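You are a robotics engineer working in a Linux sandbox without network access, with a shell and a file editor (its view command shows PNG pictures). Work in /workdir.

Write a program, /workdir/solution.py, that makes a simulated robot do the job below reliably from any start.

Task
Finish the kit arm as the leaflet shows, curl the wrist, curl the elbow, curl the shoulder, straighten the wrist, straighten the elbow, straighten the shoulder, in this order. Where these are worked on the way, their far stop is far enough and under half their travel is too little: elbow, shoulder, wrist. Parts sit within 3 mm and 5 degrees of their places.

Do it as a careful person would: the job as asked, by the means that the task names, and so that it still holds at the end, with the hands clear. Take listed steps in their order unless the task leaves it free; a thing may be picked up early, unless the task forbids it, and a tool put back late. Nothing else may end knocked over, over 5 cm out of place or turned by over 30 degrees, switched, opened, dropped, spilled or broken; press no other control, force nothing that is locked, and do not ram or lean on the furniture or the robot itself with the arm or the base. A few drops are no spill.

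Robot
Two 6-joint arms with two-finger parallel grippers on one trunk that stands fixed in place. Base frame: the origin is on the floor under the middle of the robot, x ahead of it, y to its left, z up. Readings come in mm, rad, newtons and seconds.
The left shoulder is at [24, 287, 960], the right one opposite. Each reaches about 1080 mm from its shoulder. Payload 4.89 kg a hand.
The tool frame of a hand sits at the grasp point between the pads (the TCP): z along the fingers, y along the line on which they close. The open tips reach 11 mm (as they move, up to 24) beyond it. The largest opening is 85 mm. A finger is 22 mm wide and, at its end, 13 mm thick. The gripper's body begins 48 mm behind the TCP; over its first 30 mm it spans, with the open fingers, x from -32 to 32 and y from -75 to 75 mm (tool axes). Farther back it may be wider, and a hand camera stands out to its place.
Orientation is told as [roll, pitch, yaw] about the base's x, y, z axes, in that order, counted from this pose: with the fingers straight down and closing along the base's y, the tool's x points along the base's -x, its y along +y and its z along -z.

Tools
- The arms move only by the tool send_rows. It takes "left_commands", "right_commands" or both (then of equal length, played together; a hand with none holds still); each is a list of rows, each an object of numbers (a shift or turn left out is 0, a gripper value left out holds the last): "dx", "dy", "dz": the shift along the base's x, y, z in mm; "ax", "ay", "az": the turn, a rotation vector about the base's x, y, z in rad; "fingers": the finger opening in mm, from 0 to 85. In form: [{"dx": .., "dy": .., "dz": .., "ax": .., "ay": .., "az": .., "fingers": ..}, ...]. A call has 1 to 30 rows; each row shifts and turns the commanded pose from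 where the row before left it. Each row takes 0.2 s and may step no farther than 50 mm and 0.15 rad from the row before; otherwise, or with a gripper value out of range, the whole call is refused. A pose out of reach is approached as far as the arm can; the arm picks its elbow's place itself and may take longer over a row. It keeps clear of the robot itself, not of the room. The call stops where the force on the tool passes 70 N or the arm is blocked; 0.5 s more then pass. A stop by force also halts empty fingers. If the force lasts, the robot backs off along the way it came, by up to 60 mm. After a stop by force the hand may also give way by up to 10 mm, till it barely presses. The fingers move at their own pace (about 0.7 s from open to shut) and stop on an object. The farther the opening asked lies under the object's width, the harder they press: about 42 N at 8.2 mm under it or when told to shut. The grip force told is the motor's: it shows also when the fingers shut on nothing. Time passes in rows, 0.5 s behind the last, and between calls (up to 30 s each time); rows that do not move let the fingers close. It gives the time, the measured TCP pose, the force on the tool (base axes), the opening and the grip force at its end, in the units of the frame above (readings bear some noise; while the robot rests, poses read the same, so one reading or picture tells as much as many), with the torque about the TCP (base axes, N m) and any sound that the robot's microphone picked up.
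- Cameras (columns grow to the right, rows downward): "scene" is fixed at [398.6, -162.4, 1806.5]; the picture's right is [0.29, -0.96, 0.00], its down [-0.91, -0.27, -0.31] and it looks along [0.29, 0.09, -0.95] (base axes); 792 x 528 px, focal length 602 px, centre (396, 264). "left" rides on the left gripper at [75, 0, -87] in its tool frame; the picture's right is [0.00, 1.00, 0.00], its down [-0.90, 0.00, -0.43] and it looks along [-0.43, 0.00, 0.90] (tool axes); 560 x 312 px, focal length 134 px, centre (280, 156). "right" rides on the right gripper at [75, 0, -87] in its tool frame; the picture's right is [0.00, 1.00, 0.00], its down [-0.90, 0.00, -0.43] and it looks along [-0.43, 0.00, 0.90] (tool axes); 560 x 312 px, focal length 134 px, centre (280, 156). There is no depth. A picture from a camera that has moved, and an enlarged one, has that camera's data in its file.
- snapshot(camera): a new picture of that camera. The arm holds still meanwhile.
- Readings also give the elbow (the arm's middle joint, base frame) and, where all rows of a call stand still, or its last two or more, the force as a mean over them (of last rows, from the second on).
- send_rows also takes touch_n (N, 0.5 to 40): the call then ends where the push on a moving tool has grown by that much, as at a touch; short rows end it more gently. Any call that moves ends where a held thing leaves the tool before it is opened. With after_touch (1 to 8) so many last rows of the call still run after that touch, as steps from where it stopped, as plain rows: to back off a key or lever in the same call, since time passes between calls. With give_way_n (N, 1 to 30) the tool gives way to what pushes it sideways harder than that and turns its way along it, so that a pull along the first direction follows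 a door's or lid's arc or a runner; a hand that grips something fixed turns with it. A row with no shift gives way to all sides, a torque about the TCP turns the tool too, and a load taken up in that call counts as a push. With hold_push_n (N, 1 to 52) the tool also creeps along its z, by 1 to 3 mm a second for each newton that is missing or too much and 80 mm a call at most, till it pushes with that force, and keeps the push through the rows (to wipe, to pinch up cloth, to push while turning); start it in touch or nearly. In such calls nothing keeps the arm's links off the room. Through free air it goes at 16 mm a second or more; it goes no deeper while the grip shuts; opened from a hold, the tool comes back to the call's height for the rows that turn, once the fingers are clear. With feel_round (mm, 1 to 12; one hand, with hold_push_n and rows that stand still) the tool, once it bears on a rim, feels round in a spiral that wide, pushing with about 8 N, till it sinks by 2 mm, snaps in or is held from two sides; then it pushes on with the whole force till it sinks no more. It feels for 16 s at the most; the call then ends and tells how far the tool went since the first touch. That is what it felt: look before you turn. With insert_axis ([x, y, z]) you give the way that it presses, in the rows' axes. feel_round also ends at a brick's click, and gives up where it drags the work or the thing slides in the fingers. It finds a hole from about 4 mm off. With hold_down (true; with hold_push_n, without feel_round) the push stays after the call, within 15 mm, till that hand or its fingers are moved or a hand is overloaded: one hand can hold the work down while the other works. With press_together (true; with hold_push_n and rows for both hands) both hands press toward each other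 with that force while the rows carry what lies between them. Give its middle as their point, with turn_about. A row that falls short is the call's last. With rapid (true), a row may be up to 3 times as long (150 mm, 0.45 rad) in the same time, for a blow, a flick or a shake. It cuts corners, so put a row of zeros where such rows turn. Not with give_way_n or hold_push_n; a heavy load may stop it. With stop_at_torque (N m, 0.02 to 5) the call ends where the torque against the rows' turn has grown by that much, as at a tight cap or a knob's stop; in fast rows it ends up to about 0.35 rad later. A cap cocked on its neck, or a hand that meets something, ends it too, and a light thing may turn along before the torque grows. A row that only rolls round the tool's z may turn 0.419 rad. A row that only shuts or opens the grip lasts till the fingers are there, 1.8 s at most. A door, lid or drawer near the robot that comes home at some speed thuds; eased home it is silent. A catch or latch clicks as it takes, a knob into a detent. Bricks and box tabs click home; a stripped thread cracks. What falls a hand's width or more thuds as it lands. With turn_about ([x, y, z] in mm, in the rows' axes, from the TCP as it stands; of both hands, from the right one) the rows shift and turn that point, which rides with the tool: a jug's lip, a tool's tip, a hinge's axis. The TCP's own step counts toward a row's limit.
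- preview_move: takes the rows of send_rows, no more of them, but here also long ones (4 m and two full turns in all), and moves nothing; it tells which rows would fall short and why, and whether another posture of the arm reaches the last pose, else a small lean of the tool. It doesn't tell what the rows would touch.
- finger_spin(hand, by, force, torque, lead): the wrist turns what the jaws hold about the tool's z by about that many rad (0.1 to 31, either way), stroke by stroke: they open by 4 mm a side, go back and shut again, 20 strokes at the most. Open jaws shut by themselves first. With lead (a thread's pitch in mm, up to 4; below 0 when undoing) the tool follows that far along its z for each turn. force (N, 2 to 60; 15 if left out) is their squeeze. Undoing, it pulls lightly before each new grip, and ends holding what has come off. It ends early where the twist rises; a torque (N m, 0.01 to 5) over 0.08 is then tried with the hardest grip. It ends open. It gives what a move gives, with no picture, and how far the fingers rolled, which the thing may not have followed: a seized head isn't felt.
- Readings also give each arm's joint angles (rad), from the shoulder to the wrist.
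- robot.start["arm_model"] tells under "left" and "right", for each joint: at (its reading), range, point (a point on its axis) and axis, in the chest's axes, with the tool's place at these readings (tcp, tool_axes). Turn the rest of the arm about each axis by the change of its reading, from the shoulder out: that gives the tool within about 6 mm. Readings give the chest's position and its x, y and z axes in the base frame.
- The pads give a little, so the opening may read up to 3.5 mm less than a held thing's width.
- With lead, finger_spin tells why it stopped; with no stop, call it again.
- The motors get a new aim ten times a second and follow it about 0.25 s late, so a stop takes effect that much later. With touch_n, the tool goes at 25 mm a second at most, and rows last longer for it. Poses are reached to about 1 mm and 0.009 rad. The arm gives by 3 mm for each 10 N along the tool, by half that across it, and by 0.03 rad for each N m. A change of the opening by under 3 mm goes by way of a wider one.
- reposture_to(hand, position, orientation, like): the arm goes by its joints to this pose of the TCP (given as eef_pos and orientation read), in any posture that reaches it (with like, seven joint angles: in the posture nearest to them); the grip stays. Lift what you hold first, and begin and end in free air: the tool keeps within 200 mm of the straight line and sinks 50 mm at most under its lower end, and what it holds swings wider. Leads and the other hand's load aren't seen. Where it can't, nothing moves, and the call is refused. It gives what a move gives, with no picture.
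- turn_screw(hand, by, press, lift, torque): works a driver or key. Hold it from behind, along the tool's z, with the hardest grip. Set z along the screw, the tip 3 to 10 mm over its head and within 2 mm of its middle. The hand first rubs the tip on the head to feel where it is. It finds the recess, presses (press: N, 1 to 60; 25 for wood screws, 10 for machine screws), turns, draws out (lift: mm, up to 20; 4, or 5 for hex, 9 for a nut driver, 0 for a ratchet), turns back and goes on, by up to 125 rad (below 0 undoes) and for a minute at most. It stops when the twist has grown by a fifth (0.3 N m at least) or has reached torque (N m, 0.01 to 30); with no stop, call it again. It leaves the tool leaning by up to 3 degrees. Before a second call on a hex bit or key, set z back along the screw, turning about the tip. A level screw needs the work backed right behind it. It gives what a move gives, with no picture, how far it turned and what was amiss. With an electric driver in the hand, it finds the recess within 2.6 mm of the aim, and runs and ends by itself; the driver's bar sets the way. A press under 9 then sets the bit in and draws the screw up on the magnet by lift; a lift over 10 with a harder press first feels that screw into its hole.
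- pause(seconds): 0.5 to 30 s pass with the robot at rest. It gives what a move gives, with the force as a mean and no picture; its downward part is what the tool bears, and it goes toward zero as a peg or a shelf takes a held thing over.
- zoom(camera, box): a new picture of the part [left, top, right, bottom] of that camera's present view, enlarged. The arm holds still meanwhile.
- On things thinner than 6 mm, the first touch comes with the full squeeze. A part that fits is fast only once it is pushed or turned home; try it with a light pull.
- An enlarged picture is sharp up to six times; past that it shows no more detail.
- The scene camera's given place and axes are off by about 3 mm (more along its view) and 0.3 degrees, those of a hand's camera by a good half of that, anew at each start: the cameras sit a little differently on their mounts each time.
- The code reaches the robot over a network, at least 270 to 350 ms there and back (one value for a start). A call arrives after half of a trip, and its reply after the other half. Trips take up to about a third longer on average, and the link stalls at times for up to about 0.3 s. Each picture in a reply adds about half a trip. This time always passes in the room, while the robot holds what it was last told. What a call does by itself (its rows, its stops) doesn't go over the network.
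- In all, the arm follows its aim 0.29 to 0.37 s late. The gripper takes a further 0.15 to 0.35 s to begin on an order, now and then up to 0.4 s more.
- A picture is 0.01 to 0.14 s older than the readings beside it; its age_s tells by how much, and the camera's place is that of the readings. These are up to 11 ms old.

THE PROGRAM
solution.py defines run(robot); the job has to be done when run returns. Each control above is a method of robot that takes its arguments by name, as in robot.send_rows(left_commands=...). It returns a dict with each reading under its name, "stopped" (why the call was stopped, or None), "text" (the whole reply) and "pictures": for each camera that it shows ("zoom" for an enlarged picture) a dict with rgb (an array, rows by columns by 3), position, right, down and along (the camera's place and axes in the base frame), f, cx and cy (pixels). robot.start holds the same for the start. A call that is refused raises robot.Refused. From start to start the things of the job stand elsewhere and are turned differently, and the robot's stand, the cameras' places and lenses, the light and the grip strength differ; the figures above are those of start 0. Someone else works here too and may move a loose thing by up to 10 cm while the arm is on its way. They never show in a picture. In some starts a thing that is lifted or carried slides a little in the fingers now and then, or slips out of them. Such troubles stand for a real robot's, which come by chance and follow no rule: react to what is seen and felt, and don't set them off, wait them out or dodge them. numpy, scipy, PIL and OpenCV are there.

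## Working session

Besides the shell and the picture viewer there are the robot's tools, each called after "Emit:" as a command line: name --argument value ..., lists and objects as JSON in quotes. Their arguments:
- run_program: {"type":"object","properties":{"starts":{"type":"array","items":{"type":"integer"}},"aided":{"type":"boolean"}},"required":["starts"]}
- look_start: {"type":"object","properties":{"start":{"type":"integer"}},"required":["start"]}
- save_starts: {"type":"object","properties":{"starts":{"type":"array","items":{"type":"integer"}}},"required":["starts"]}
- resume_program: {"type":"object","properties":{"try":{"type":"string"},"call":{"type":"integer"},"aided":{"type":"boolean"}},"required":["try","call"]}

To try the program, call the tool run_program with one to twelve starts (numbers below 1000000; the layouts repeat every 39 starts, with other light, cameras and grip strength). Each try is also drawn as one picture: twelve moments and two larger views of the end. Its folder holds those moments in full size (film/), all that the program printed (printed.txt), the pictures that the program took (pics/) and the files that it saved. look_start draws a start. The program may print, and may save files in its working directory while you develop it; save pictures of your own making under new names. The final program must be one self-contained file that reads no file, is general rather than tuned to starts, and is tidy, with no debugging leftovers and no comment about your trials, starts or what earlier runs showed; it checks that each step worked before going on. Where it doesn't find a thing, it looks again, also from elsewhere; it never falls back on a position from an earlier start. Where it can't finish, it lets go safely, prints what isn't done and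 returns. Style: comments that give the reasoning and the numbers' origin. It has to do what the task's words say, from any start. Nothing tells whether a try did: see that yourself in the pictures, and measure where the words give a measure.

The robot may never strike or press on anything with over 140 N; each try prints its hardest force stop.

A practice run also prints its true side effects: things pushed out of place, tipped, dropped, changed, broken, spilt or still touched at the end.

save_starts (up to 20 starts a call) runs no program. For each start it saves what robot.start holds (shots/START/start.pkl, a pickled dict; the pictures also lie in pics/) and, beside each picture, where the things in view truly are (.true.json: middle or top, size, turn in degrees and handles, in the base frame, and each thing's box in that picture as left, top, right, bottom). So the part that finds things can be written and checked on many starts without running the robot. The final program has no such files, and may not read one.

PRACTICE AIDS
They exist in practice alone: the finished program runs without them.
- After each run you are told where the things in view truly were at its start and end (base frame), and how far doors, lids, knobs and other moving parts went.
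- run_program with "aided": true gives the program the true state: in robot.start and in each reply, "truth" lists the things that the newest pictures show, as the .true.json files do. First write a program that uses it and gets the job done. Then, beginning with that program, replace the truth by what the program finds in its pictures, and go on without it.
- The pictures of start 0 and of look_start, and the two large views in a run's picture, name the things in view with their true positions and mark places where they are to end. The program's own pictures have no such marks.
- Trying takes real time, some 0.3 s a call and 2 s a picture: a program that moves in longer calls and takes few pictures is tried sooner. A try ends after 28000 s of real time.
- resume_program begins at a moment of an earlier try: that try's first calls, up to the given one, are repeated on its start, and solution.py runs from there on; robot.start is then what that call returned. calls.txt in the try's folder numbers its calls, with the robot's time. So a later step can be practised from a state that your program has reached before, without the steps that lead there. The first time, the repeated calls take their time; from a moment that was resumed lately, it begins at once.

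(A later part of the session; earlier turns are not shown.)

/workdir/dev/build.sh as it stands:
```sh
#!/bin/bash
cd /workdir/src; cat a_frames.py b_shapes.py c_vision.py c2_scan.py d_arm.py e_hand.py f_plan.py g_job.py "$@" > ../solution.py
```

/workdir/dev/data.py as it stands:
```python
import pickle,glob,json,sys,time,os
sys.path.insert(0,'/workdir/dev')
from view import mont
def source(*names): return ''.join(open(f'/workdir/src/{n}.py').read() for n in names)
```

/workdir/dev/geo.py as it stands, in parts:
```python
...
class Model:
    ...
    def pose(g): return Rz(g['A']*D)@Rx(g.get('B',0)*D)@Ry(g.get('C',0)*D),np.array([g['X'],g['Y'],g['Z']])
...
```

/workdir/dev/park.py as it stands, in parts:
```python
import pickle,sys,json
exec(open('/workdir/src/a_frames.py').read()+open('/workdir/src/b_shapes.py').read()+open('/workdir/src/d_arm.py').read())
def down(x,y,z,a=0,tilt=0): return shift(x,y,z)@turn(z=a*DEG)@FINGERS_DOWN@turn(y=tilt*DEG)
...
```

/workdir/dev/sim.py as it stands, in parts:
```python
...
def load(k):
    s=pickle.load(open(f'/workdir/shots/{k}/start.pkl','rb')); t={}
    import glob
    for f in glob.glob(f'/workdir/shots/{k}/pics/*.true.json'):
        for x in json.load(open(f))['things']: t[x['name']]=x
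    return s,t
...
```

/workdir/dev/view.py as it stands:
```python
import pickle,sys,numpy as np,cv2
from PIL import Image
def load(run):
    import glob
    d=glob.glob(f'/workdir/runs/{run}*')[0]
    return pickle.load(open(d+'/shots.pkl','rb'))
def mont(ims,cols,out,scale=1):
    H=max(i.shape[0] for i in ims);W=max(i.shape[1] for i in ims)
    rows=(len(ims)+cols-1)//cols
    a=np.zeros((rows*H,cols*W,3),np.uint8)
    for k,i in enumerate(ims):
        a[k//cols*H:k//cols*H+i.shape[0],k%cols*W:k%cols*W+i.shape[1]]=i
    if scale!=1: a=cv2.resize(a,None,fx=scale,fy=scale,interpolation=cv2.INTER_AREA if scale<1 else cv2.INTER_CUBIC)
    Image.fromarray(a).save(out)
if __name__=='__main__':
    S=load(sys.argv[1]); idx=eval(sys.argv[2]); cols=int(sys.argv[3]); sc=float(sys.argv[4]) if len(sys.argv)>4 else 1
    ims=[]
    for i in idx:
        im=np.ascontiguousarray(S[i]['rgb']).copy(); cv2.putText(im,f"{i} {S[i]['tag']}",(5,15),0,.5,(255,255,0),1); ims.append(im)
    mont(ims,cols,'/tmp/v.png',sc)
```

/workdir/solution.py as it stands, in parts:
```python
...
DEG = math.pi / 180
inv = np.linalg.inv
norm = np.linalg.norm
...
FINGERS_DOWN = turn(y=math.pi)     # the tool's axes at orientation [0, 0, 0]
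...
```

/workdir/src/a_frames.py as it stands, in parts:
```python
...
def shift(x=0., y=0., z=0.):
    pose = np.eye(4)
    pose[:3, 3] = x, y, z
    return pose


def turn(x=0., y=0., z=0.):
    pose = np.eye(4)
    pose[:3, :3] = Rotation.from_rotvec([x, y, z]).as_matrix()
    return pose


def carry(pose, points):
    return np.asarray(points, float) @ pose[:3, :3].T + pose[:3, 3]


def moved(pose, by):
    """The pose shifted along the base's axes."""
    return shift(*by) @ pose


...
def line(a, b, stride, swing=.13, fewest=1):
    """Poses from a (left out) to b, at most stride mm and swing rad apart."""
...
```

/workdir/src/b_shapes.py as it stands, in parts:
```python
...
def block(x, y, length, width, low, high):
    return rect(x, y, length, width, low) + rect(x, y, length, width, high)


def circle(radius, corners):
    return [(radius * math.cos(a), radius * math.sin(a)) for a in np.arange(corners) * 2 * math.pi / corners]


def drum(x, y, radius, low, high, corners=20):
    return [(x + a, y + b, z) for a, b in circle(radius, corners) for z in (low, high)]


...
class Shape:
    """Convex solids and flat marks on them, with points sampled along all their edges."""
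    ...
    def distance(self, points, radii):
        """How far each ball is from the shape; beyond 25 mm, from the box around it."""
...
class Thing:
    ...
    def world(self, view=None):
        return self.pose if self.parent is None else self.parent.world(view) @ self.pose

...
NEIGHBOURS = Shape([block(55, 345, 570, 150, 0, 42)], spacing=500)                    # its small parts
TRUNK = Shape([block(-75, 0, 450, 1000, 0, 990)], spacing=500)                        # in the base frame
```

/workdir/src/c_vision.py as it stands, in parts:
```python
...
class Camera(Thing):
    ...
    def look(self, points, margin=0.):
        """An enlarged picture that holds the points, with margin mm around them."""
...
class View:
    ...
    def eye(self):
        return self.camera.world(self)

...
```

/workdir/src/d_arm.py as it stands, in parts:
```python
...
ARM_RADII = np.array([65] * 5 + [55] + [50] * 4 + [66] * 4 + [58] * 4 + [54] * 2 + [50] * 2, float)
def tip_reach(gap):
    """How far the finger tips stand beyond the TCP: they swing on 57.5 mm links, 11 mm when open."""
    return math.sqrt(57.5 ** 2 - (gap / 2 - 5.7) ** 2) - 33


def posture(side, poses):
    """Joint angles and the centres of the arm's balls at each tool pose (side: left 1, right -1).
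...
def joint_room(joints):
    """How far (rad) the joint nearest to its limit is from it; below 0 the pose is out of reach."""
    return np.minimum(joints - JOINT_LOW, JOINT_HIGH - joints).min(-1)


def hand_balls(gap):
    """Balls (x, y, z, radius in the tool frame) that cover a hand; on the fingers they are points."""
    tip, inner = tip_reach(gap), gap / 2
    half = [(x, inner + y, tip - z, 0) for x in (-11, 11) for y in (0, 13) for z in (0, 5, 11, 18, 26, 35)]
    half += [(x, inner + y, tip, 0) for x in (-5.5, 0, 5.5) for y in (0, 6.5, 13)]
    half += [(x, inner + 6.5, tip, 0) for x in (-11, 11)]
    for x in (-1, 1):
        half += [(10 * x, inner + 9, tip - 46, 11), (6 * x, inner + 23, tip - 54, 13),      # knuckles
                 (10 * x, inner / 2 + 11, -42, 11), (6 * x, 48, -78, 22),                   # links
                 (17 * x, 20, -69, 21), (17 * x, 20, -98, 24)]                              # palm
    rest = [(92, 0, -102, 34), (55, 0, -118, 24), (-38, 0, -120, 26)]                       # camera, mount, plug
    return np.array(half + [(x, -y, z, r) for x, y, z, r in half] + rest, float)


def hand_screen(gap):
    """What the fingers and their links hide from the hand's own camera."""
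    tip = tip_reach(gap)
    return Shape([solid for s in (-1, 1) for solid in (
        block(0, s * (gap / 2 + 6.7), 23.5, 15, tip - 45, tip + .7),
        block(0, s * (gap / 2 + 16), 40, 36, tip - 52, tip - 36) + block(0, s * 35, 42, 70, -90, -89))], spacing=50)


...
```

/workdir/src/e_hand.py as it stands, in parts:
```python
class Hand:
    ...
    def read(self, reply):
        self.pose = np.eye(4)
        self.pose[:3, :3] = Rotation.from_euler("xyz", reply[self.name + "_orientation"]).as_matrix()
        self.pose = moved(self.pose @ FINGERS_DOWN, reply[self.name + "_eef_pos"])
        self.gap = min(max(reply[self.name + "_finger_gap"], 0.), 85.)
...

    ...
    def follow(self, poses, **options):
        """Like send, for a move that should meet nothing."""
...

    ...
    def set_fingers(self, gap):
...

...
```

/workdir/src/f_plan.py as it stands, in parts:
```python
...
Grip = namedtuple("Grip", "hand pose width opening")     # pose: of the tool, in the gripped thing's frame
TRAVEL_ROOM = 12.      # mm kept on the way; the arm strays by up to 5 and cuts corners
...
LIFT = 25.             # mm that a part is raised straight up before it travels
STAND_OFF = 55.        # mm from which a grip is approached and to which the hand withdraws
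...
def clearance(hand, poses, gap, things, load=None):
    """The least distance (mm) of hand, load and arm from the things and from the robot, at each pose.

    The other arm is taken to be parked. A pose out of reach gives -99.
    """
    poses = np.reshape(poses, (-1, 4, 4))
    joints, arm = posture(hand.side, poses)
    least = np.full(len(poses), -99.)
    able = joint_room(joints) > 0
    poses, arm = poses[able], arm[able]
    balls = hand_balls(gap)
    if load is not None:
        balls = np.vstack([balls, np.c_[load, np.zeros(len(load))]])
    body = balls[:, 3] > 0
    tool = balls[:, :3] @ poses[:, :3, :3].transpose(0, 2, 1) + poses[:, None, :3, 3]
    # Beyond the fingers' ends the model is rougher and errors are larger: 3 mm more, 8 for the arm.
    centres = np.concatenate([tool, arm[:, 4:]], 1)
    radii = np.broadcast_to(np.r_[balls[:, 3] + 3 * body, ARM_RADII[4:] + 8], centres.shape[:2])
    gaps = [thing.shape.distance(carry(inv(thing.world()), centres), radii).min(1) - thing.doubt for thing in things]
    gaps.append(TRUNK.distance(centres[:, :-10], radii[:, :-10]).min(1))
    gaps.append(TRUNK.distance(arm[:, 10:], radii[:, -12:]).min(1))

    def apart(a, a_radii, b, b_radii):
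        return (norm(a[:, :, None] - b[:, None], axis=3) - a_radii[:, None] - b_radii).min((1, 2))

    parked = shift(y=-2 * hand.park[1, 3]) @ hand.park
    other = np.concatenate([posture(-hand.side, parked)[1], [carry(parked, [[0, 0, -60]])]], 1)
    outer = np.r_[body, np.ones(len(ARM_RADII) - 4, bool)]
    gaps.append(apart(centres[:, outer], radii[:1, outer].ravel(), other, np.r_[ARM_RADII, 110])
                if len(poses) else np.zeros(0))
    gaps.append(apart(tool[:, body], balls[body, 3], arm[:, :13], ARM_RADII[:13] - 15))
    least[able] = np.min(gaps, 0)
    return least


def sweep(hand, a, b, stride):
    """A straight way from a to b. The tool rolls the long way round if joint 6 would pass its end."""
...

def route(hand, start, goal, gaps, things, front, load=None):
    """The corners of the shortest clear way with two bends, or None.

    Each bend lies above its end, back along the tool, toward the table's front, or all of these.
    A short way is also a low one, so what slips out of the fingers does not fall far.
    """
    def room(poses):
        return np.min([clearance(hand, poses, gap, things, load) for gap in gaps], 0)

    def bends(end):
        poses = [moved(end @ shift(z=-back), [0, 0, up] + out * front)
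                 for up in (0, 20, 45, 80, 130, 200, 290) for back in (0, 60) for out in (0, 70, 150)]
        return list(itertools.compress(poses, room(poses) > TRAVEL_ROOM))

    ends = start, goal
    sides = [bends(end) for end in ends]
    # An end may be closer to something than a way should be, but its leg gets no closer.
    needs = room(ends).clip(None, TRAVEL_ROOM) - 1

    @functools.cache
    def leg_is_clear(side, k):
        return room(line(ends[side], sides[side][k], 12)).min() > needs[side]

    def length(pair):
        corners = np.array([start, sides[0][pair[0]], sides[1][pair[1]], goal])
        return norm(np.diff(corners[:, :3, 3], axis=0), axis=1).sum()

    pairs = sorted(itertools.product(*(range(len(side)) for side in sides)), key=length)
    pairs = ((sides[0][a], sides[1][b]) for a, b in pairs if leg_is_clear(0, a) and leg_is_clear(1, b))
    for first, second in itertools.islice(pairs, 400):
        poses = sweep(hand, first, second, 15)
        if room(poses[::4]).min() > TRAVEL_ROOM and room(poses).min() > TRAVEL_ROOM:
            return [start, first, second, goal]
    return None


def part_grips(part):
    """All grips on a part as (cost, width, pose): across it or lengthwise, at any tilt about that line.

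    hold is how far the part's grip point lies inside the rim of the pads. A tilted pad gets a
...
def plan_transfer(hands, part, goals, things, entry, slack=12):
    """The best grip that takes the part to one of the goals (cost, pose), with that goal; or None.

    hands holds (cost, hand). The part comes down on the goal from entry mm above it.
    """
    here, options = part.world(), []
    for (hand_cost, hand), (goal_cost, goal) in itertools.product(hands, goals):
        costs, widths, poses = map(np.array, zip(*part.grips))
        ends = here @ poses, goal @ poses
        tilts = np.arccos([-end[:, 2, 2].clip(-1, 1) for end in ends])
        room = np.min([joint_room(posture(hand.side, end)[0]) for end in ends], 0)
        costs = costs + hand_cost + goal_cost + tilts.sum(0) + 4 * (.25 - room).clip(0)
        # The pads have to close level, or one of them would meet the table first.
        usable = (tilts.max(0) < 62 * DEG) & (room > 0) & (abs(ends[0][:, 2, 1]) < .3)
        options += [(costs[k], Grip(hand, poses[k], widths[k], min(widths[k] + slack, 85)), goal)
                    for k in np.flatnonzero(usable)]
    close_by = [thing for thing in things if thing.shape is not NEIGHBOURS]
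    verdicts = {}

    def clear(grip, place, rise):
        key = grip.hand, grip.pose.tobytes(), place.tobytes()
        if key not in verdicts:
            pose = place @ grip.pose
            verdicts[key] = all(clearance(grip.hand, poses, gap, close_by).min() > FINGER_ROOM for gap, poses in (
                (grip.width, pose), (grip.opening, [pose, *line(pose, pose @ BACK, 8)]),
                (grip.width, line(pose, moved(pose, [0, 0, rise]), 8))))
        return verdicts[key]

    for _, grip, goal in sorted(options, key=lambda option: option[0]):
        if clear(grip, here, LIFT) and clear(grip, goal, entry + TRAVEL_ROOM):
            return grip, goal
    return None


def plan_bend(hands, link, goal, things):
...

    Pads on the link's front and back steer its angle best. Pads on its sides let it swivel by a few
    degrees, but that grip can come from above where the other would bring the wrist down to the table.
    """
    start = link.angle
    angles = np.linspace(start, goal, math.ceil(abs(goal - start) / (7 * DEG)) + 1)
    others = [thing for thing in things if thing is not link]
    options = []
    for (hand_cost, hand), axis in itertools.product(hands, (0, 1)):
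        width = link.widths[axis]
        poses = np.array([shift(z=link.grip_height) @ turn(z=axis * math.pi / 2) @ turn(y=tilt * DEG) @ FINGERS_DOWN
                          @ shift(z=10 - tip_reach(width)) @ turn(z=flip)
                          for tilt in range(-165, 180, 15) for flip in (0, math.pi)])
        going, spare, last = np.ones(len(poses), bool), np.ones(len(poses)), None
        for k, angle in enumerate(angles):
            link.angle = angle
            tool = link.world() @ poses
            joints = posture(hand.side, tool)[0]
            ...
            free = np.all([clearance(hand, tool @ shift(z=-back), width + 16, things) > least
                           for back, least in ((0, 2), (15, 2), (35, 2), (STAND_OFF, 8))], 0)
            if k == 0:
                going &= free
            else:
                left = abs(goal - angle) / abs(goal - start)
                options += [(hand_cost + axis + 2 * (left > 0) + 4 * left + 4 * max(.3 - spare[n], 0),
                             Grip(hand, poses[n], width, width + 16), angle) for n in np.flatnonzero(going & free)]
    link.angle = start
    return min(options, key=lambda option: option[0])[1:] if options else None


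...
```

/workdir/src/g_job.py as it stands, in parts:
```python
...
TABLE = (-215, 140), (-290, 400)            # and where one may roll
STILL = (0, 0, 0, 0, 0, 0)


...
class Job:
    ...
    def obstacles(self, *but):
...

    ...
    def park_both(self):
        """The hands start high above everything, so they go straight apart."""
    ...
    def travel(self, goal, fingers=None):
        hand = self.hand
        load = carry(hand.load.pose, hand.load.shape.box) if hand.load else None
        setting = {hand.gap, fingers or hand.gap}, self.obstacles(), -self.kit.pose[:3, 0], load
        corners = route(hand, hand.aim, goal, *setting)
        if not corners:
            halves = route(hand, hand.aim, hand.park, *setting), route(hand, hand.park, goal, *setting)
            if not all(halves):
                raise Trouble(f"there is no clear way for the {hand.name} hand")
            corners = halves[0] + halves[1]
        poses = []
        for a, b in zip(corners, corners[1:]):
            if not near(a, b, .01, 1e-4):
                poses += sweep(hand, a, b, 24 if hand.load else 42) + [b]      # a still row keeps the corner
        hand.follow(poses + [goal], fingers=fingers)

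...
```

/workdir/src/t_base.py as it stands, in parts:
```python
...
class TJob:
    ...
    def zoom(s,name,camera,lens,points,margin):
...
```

View /tmp/v.png

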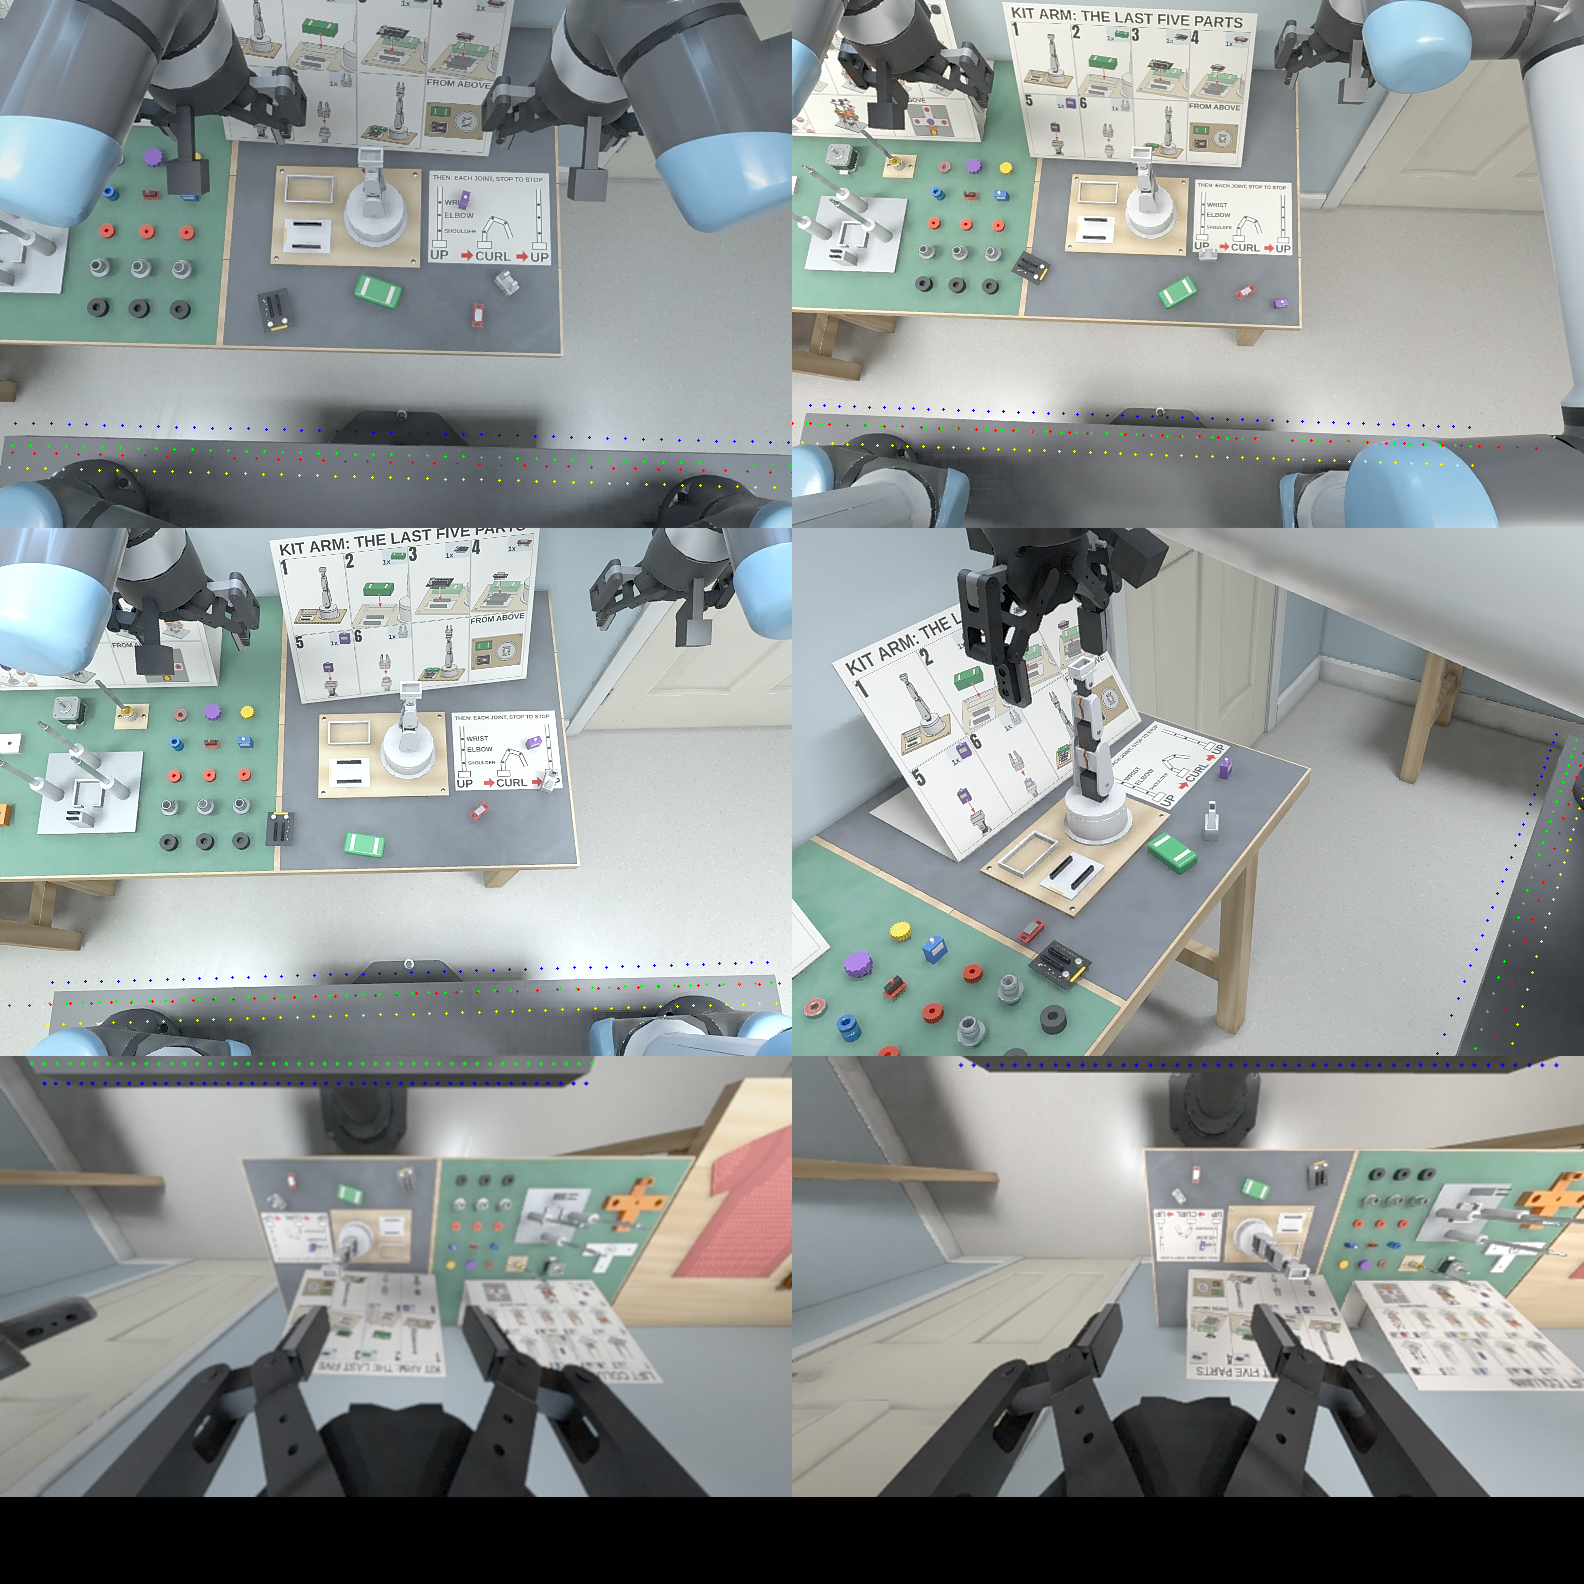

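```bash
cd /workdir; python - <<'E'
s=open('src/b_shapes.py').read()
a=s.index("TRUNK = Shape(")
s=s[:a]+'''# The robot's trunk and the feet of its arms, in the base frame and with 30 mm to spare.
TRUNK = Shape([block(-50, 0, 500, 1100, 0, 880)] + [drum(60, y, 100, 880, 1040, 12) for y in (-420, 420)], spacing=500)
'''
open('src/b_shapes.py','w').write(s)

s=open('src/f_plan.py').read()
old=s[s.index("    gaps.append(TRUNK.distance(centres[:, :-10]"):s.index("    def apart(")]
s=s.replace(old,"    gaps.append(TRUNK.distance(centres, radii).min(1))\n\n")
s=s.replace('''    able = joint_room(joints) > 0
    poses, arm''','''    able = joint_room(joints) > 0
    if not able.any():
        return least
    poses, arm''')
s=s.replace('''    gaps.append(apart(centres[:, outer], radii[:1, outer].ravel(), other, np.r_[ARM_RADII, 110])
                if len(poses) else np.zeros(0))''','''    gaps.append(apart(centres[:, outer], radii[0, outer], other, np.r_[ARM_RADII, 110]))''')
s=s.replace("def route(hand, start, goal, gaps, things, front, load=None):","def route(hand, start, goal, gaps, things, load=None):")
s=s.replace("toward the table's front, or all","toward the robot, or all")
s=s.replace('''        poses = [moved(end @ shift(z=-back), [0, 0, up] + out * front)
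''','''        inward = np.r_[-end[:2, 3] / norm(end[:2, 3]), 0]
        poses = [moved(end @ shift(z=-back), [0, 0, up] + out * inward)
''')
s=s.replace('''        room = np.min([joint_room(posture(hand.side, end)[0]) for end in ends], 0)
''','''        room = np.min([joint_room(posture(hand.side, moved(end, [0, 0, up]))[0]) for end in ends for up in (0, 60)], 0)
''')
s=s.replace('''    for _, grip, goal in sorted(options, key=lambda option: option[0]):
        if clear(grip, here, LIFT) and clear(grip, goal, entry + TRAVEL_ROOM):
            return grip, goal
    return None
''','''    options = (option[1:] for option in sorted(options, key=lambda option: option[0]))
    options = ((grip, goal) for grip, goal in options if clear(grip, here, LIFT) and clear(grip, goal, rise))
    for grip, goal in itertools.islice(options, 12):
        ends = moved(here @ grip.pose, [0, 0, LIFT]), moved(goal @ grip.pose, [0, 0, rise])
        if route(grip.hand, *ends, [grip.width], things, carry(inv(grip.pose), part.shape.box)):
            return grip, goal
    return None
''')
s=s.replace("    here, options = part.world(), []\n","    here, rise, options = part.world(), entry + TRAVEL_ROOM, []\n")
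a=s.index("    for (hand_cost, hand), axis in itertools.product(hands, (0, 1)):\n        width = link.widths")
b=s.index("    link.angle = start\n")
s=s[:a]+'''    for (hand_cost, hand), axis, hold in itertools.product(hands, (0, 1), (10, 2)):
        width = link.widths[axis]
        poses = np.array([shift(z=link.grip_height) @ turn(z=axis * math.pi / 2) @ turn(y=tilt * DEG) @ FINGERS_DOWN
                          @ shift(z=hold - tip_reach(width)) @ turn(z=flip)
                          for tilt in range(-170, 181, 10) for flip in (0, math.pi)])
        least, last = np.full(len(poses), .3), None
        for angle in angles:
            link.angle = min(max(angle, 0), link.travel)
            tool = link.parent.world() @ shift(*link.pose[:3, 3]) @ turn(x=angle) @ poses
            joints = posture(hand.side, tool)[0]
            going = clearance(hand, tool, width, others) > 2
            if last is not None:
                going &= abs(joints - last).max(1) < .6      # no joint has to jump or swing wide
            poses, tool, last = poses[going], tool[going], joints[going]
            least = np.minimum(least[going], joint_room(last))
            free = np.ones(len(poses), bool)                 # whether the open hand can come and go here
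            for back, room in (0, 2), (STAND_OFF, 8), (15, 2), (35, 2):
                free[free] = clearance(hand, tool[free] @ shift(z=-back), width + 16, things) > room
            if angle == start:
                poses, last, least = poses[free], last[free], least[free]
            else:
                left = abs(goal - angle) / abs(goal - start)
                options += [(hand_cost + axis + 1 / hold + 2 * (left > 0) + 4 * left - 4 * least[n],
                             Grip(hand, poses[n], width, width + 16), angle) for n in np.flatnonzero(free)]
'''+s[b:]
open('src/f_plan.py','w').write(s)
s=open('src/g_job.py').read()
s=s.replace("self.obstacles(), -self.kit.pose[:3, 0], load","self.obstacles(), load")
s=s.replace("STILL = (0, 0, 0, 0, 0, 0)\n","")
open('src/g_job.py','w').write(s)
E
export OMP_NUM_THREADS=1 OPENBLAS_NUM_THREADS=1; (python dev/sim.py "[4,10,0]" > /tmp/a.txt 2>&1 &  python dev/sim.py "[11,16,7]" > /tmp/b.txt 2>&1; wait); cat /tmp/a.txt /tmp/b.txt
```

```text
Still running in the background as job /tmp/bash_jobs.1000/d712c54e7e4c (pid 3546).
```

```bash
cat /tmp/a.txt /tmp/b.txt; ps aux | grep sim.py | head; free -m
```

```text
== 4 [819.0, -112.0, 827.0] [0.71, -0.71, 0.0]
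  FAILED Trouble('the battery could not be fitted')
   battery:l w37 t[10, 10] h12/0 REGRIP; battery:l w37 t[0, 0] h12/0 REGRIP
   robot 171s calls 88 cpu 498
== 10 [508.0, 50.0, 827.0] [1.0, 0.0, 0.0]
   battery:l w37 t[0, 0] h7/0; servo board:l w46 t[0, 0] h7/0; receiver:l w16 t[0, 0] h2/0; claw servo:r w12 t[0, 0] h9/0; claw:r w19 t[0, 0] h12/0; wr:r w30 40; wr:r w22 54; el:r w33 84; sh:r w45 33; wr:r w22 -4; el:r w33 -4; sh:r w45 -4
   robot 310s calls 110 cpu 31
== 0 [808.0, -50.0, 827.0] [1.0, 0.0, 0.0]
   battery:l w68 t[0, 0] h5/0; servo board:l w60 t[20, 20] h4/-7; receiver:l w16 t[0, 0] h2/-0; claw servo:r w12 t[10, 10] h7/0; claw:r w34 t[10, 10] h9/0; wr:r w30 47; wr:l w22 54; el:r w19 84; sh:r w26 33; wr:r w22 -4; el:r w33 -4; sh:r w26 -4
   robot 318s calls 118 cpu 41
agent     3686  0.0  0.0   4320  2696 ?        S    13:27   0:00 grep sim.py
               total        used        free      shared  buff/cache   available
Mem:            3987         424        3505          13         276        3563
Swap:              0           0           0
```

```bash
cd /workdir; kill -- -$(cat /tmp/bash_jobs.1000/d712c54e7e4c/pid); cat > src/t6.py <<'E'

import pickle
def run(robot):
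    j=Job(robot); j.park_both(); h=j.hands[0]; out=[]
    e=j.scene.pose[:3,3]; print(e)
    for roll in 0,math.pi/2:
        T=shift(e[0]+40,e[1]+60,1330)@turn(x=-math.pi/2)@FINGERS_DOWN@turn(z=roll)
        print(posture(1,T)[0],T[:3,2])
        h.follow(sweep(h,h.aim,T,40))
        for g in (85,40,8) if not roll else (8,85):
            h.set_fingers(g); v=j.scene.look(carry(h.pose,block(0,0,100,170,-200,30)),5)
            out.append(dict(rgb=v.rgb,f=v.focal,c=v.centre,eye=v.eye(),pose=h.pose,gap=h.gap))
    r=robot.zoom(camera='left',box=[100,100,300,250]); print(r.keys())
    pickle.dump(out,open('hand.pkl','wb'))
E
dev/build.sh t6.py; python - <<'E'
import pickle
for k in range(20):
    s=pickle.load(open(f'/workdir/shots/{k}/start.pkl','rb')); print(k,s['pictures']['scene']['position'],end='; ')
E
```

```text
0 [ 398.6 -162.4 1806.5]; 1 [ 223.2  117.3 1810.4]; 2 [ 482.   305.4 1813.4]; 3 [ 243.9   79.  1791.1]; 4 [ 389.1  -95.1 1777.7]; 5 [ 262.2   18.4 1802.2]; 6 [ 479.7   73.5 1833.1]; 7 [ 521.8  145.9 1832.8]; 8 [ 178.2  196.2 1775. ]; 9 [ 148.7  -84.7 1814.8]; 10 [ 192.1   19.4 1816. ]; 11 [ 400.6   11.3 1795.7]; 12 [ 268.6  -70.  1804.9]; 13 [ 362.    78.8 1799.7]; 14 [ 342.8  245.  1821.8]; 15 [ 184.9  566.  1448. ]; 16 [ 598.9  211.  1812.5]; 17 [ 401.5   13.6 1818.2]; 18 [ 262.6   91.1 1802.7]; 19 [ 155.9   25.1 1803.7]; 
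```

```bash
cd /workdir; sed -i 's/T=shift(e\[0\]+40,e\[1\]+60,1330)@turn(x=-math.pi\/2)/T=shift(e[0]+70,e[1],1200)@turn(y=-math.pi\/2)/' src/t6.py; dev/build.sh t6.py; python - <<'E'
exec(open('/workdir/solution.py').read())
for roll in 0,math.pi/2:
    T=shift(590,146,1200)@turn(y=-math.pi/2)@FINGERS_DOWN@turn(z=roll); q,b=posture(1,T); print(q,b[0,[4,10,13,16]].round())
E
```

```text
[[4.16665614e-01 2.23770858e-01 2.12243629e+00 3.91700347e+00
  1.98746194e+00 4.40719961e-17]] [[ 146.  382. 1374.]
 [ 402.  269. 1100.]
 [ 348.  146. 1100.]
 [ 348.  146. 1200.]]
[[ 0.41666561  0.22377086  2.12243629  3.91700347  1.98746194 -1.57079633]] [[ 146.  382. 1374.]
 [ 402.  269. 1100.]
 [ 348.  146. 1100.]
 [ 348.  146. 1200.]]
```

Emit:
run_program --starts '[7]' --aided true

```text
start 7: the program ran to its end; ended at 26 s after 15 calls; force stops 0; side effects: none; picture: runs/014_start7/film.png
truly, at the start (base frame, mm): green battery pack middle [653.0, 132.0, 751.0], turned -140.0 degrees; black servo board middle [713.0, 68.0, 751.0], turned 52.0 degrees; red receiver stick middle [521.0, -110.0, 750.0], turned -66.0 degrees; purple claw servo middle [495.0, -38.0, 758.0], turned 68.0 degrees; white claw middle [577.0, -72.0, 768.0], turned 22.0 degrees; wrist middle [748.0, -41.0, 997.0], turned to 0.0 degrees (shut 0.0, open 50.0); elbow middle [748.0, -41.0, 948.0], turned to 0.0 degrees (shut 0.0, open 80.0); shoulder middle [748.0, -41.0, 872.0], turned to 0.0 degrees (shut 0.0, open 30.0)
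truly, at the end (base frame, mm): green battery pack middle [653.0, 132.0, 751.0], turned -140.0 degrees; black servo board middle [713.0, 68.0, 751.0], turned 52.0 degrees; red receiver stick middle [521.0, -110.0, 750.0], turned -66.0 degrees; purple claw servo middle [495.0, -38.0, 758.0], turned 68.0 degrees; white claw middle [577.0, -72.0, 768.0], turned 22.0 degrees; wrist middle [748.0, -41.0, 997.0], turned to 0.0 degrees (shut 0.0, open 50.0); elbow middle [748.0, -41.0, 948.0], turned to 0.0 degrees (shut 0.0, open 80.0); shoulder middle [748.0, -41.0, 872.0], turned to 0.0 degrees (shut 0.0, open 30.0)
truly, parts that move: wrist turns from 0 (shut) to 50 (open) degrees: 0 at the start, 0 to 0 on the way, 0 at the end; elbow turns from 0 (shut) to 80 (open) degrees: 0 at the start, 0 to 0 on the way, 0 at the end; shoulder turns from 0 (shut) to 30 (open) degrees: 0 at the start, 0 to 0 on the way, 0 at the end
[ 521.8  145.9 1832.8]
[[4.14970567e-01 2.26649118e-01 2.11858269e+00 3.91602813e+00
  1.98576689e+00 4.38702921e-17]] [ 1.0000000e+00  0.0000000e+00 -9.9579925e-17]
[[ 0.41497057  0.22664912  2.11858269  3.91602813  1.98576689 -1.57079633]] [ 1.0000000e+00  0.0000000e+00 -9.9579925e-17]
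dict_keys(['stopped', 'text', '2.08 times; it has an f, cx and cy of its own', 'truth', 'pictures'])
```

```bash
cd /workdir; python - <<'E'
s=open('src/d_arm.py').read()
a=s.index("def hand_balls(gap):"); b=s.index("def hand_screen")
s=s[:a]+'''@functools.cache
def hand_balls(gap):
    """Balls (x, y, z, radius in the tool frame) that cover a hand; on the fingers they are points."""
    tip, inner = tip_reach(gap), gap / 2
    half = [(x, inner + y, tip - z, 0) for x in (-11, 11) for y in (0, 13) for z in (0, 5, 11, 18, 26, 35)]
    half += [(x, inner + y, tip, 0) for x in (-5.5, 0, 5.5) for y in (0, 6.5, 13)]
    half += [(x, inner + 6.5, tip, 0) for x in (-11, 11)]
    # Each finger hangs on two links: one from its knuckle to the palm, one from its heel to a crank.
    crank = .67 - .8 * gap / 85
    knuckle, root = (inner + 7.5, tip - 44.3), (13.2, -77.5)
    heel, pin = (inner + 25.5, tip - 51), (30.6 + 31.8 * math.cos(crank), -83.5 + 31.8 * math.sin(crank))
    for x in (-1, 1):
        half += [(13 * x, y, z, 8) for y, z in np.linspace(knuckle, root, 6)[:4]]
        half += [(6 * x, y, z, 9) for y, z in [*np.linspace(heel, pin, 5), (inner + 16, tip - 46)]]
        half += [(8 * x, 46, -80, 16), (17 * x, 20, -69, 21), (17 * x, 20, -98, 24)]        # crank and palm
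    rest = [(92, 0, -102, 34), (55, 0, -118, 24), (-38, 0, -120, 26)]                       # camera, mount, plug
    return np.array(half + [(x, -y, z, r) for x, y, z, r in half] + rest, float)


'''+s[b:]
open('src/d_arm.py','w').write(s)
E
cat > dev/d4.py <<'E'
exec(open('/workdir/dev/sim.py').read().split("if __name__")[0])
from view import mont
ims=[]
for d in pickle.load(open('/workdir/runs/014_start7/hand.pkl','rb')):
    im=np.ascontiguousarray((255*(d['rgb']/255)**.5).astype(np.uint8))
    b=hand_balls(d['gap']); l=carry(inv(d['eye'])@d['pose'],b[:,:3]); q=d['c']+d['f']*l[:,:2]/l[:,2:]
    for p,r,z in zip(q,b[:,3],l[:,2]): cv2.circle(im,tuple(p.astype(int)),max(1,int(r*d['f']/z)),(255,255,0) if r else (255,0,0),1)
    ims.append(im)
mont(ims,2,'/tmp/v.png')
print(load(0)[0]['pictures']['left'].keys(),[load(0)[0]['pictures']['left'][k] for k in ('position','right','down','along')])
E
python dev/d4.py
```

```text
dict_keys(['position', 'right', 'down', 'along', 'f', 'cx', 'cy', 'age_s', 'rgb']) [array([ 363.6,  178. , 1322.4]), array([-9.0e-04,  1.0e+00, -1.5e-03]), array([0.9026, 0.0014, 0.4306]), array([ 4.306e-01, -9.000e-04, -9.026e-01])]
```

View /tmp/v.png

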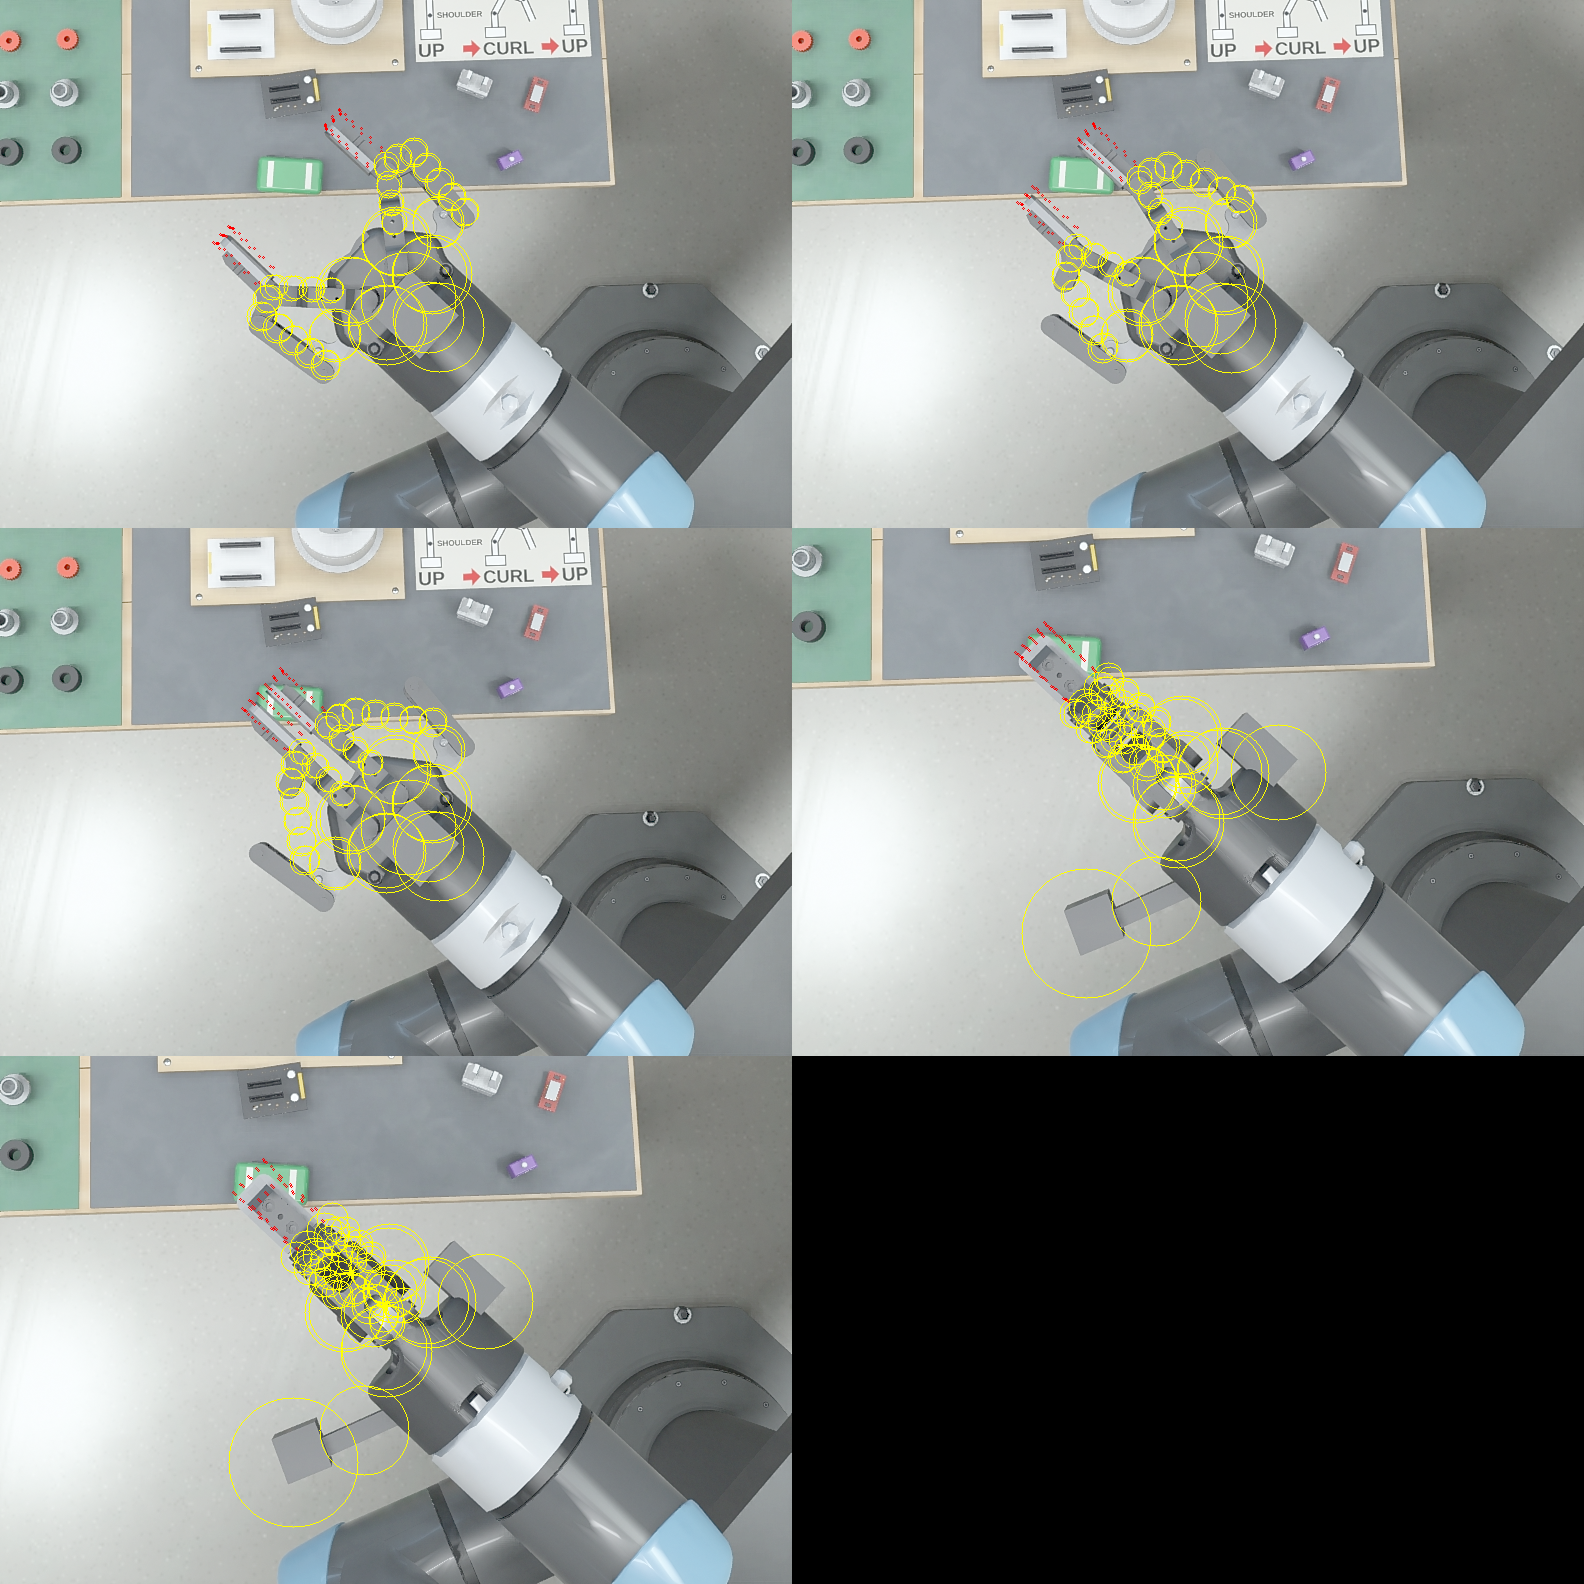

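```bash
cd /workdir; cat > dev/d4.py <<'E'
exec(open('/workdir/dev/sim.py').read().split("if __name__")[0])
from view import mont
ims=[]
D=pickle.load(open('/workdir/runs/014_start7/hand.pkl','rb'))
for d in [D[0],D[2],D[3],D[4]]:
    # rectify on the tool's mid plane
    P=d['pose']; ax=1 if abs(P[2,0])>.5 else 0
    u,z=np.meshgrid(np.arange(-120,120,.25),np.arange(40,-170,-.25)); pts=np.zeros(u.shape+(3,)); pts[...,ax]=u; pts[...,2]=z
    l=carry(inv(d['eye'])@P,pts); q=(d['c']+d['f']*l[...,:2]/l[...,2:]-.5).astype(np.float32)
    im=cv2.remap((255*(d['rgb']/255)**.55).astype(np.uint8),q,None,cv2.INTER_CUBIC)
    for k in range(-120,120,20):
        cv2.line(im,((k+120)*4,0),((k+120)*4,10),(255,0,0)); cv2.putText(im,str(k),((k+120)*4,22),0,.4,(255,0,0))
    for k in range(40,-170,-20):
        cv2.line(im,(0,(40-k)*4),(10,(40-k)*4),(255,0,0)); cv2.putText(im,str(k),(12,(40-k)*4+4),0,.4,(255,0,0))
    print(carry(inv(P),d['eye'][:3,3]))
    ims.append(im)
mont(ims,2,'/tmp/v.png')
E
python dev/d4.py
```

```text
[-633.09549286    1.61780249  -70.22228734]
[-633.09877108    1.47764737  -70.19581622]
[ -2.06587655 633.21812515 -68.07046444]
[  1.53136123 633.0124268  -69.77057008]
```

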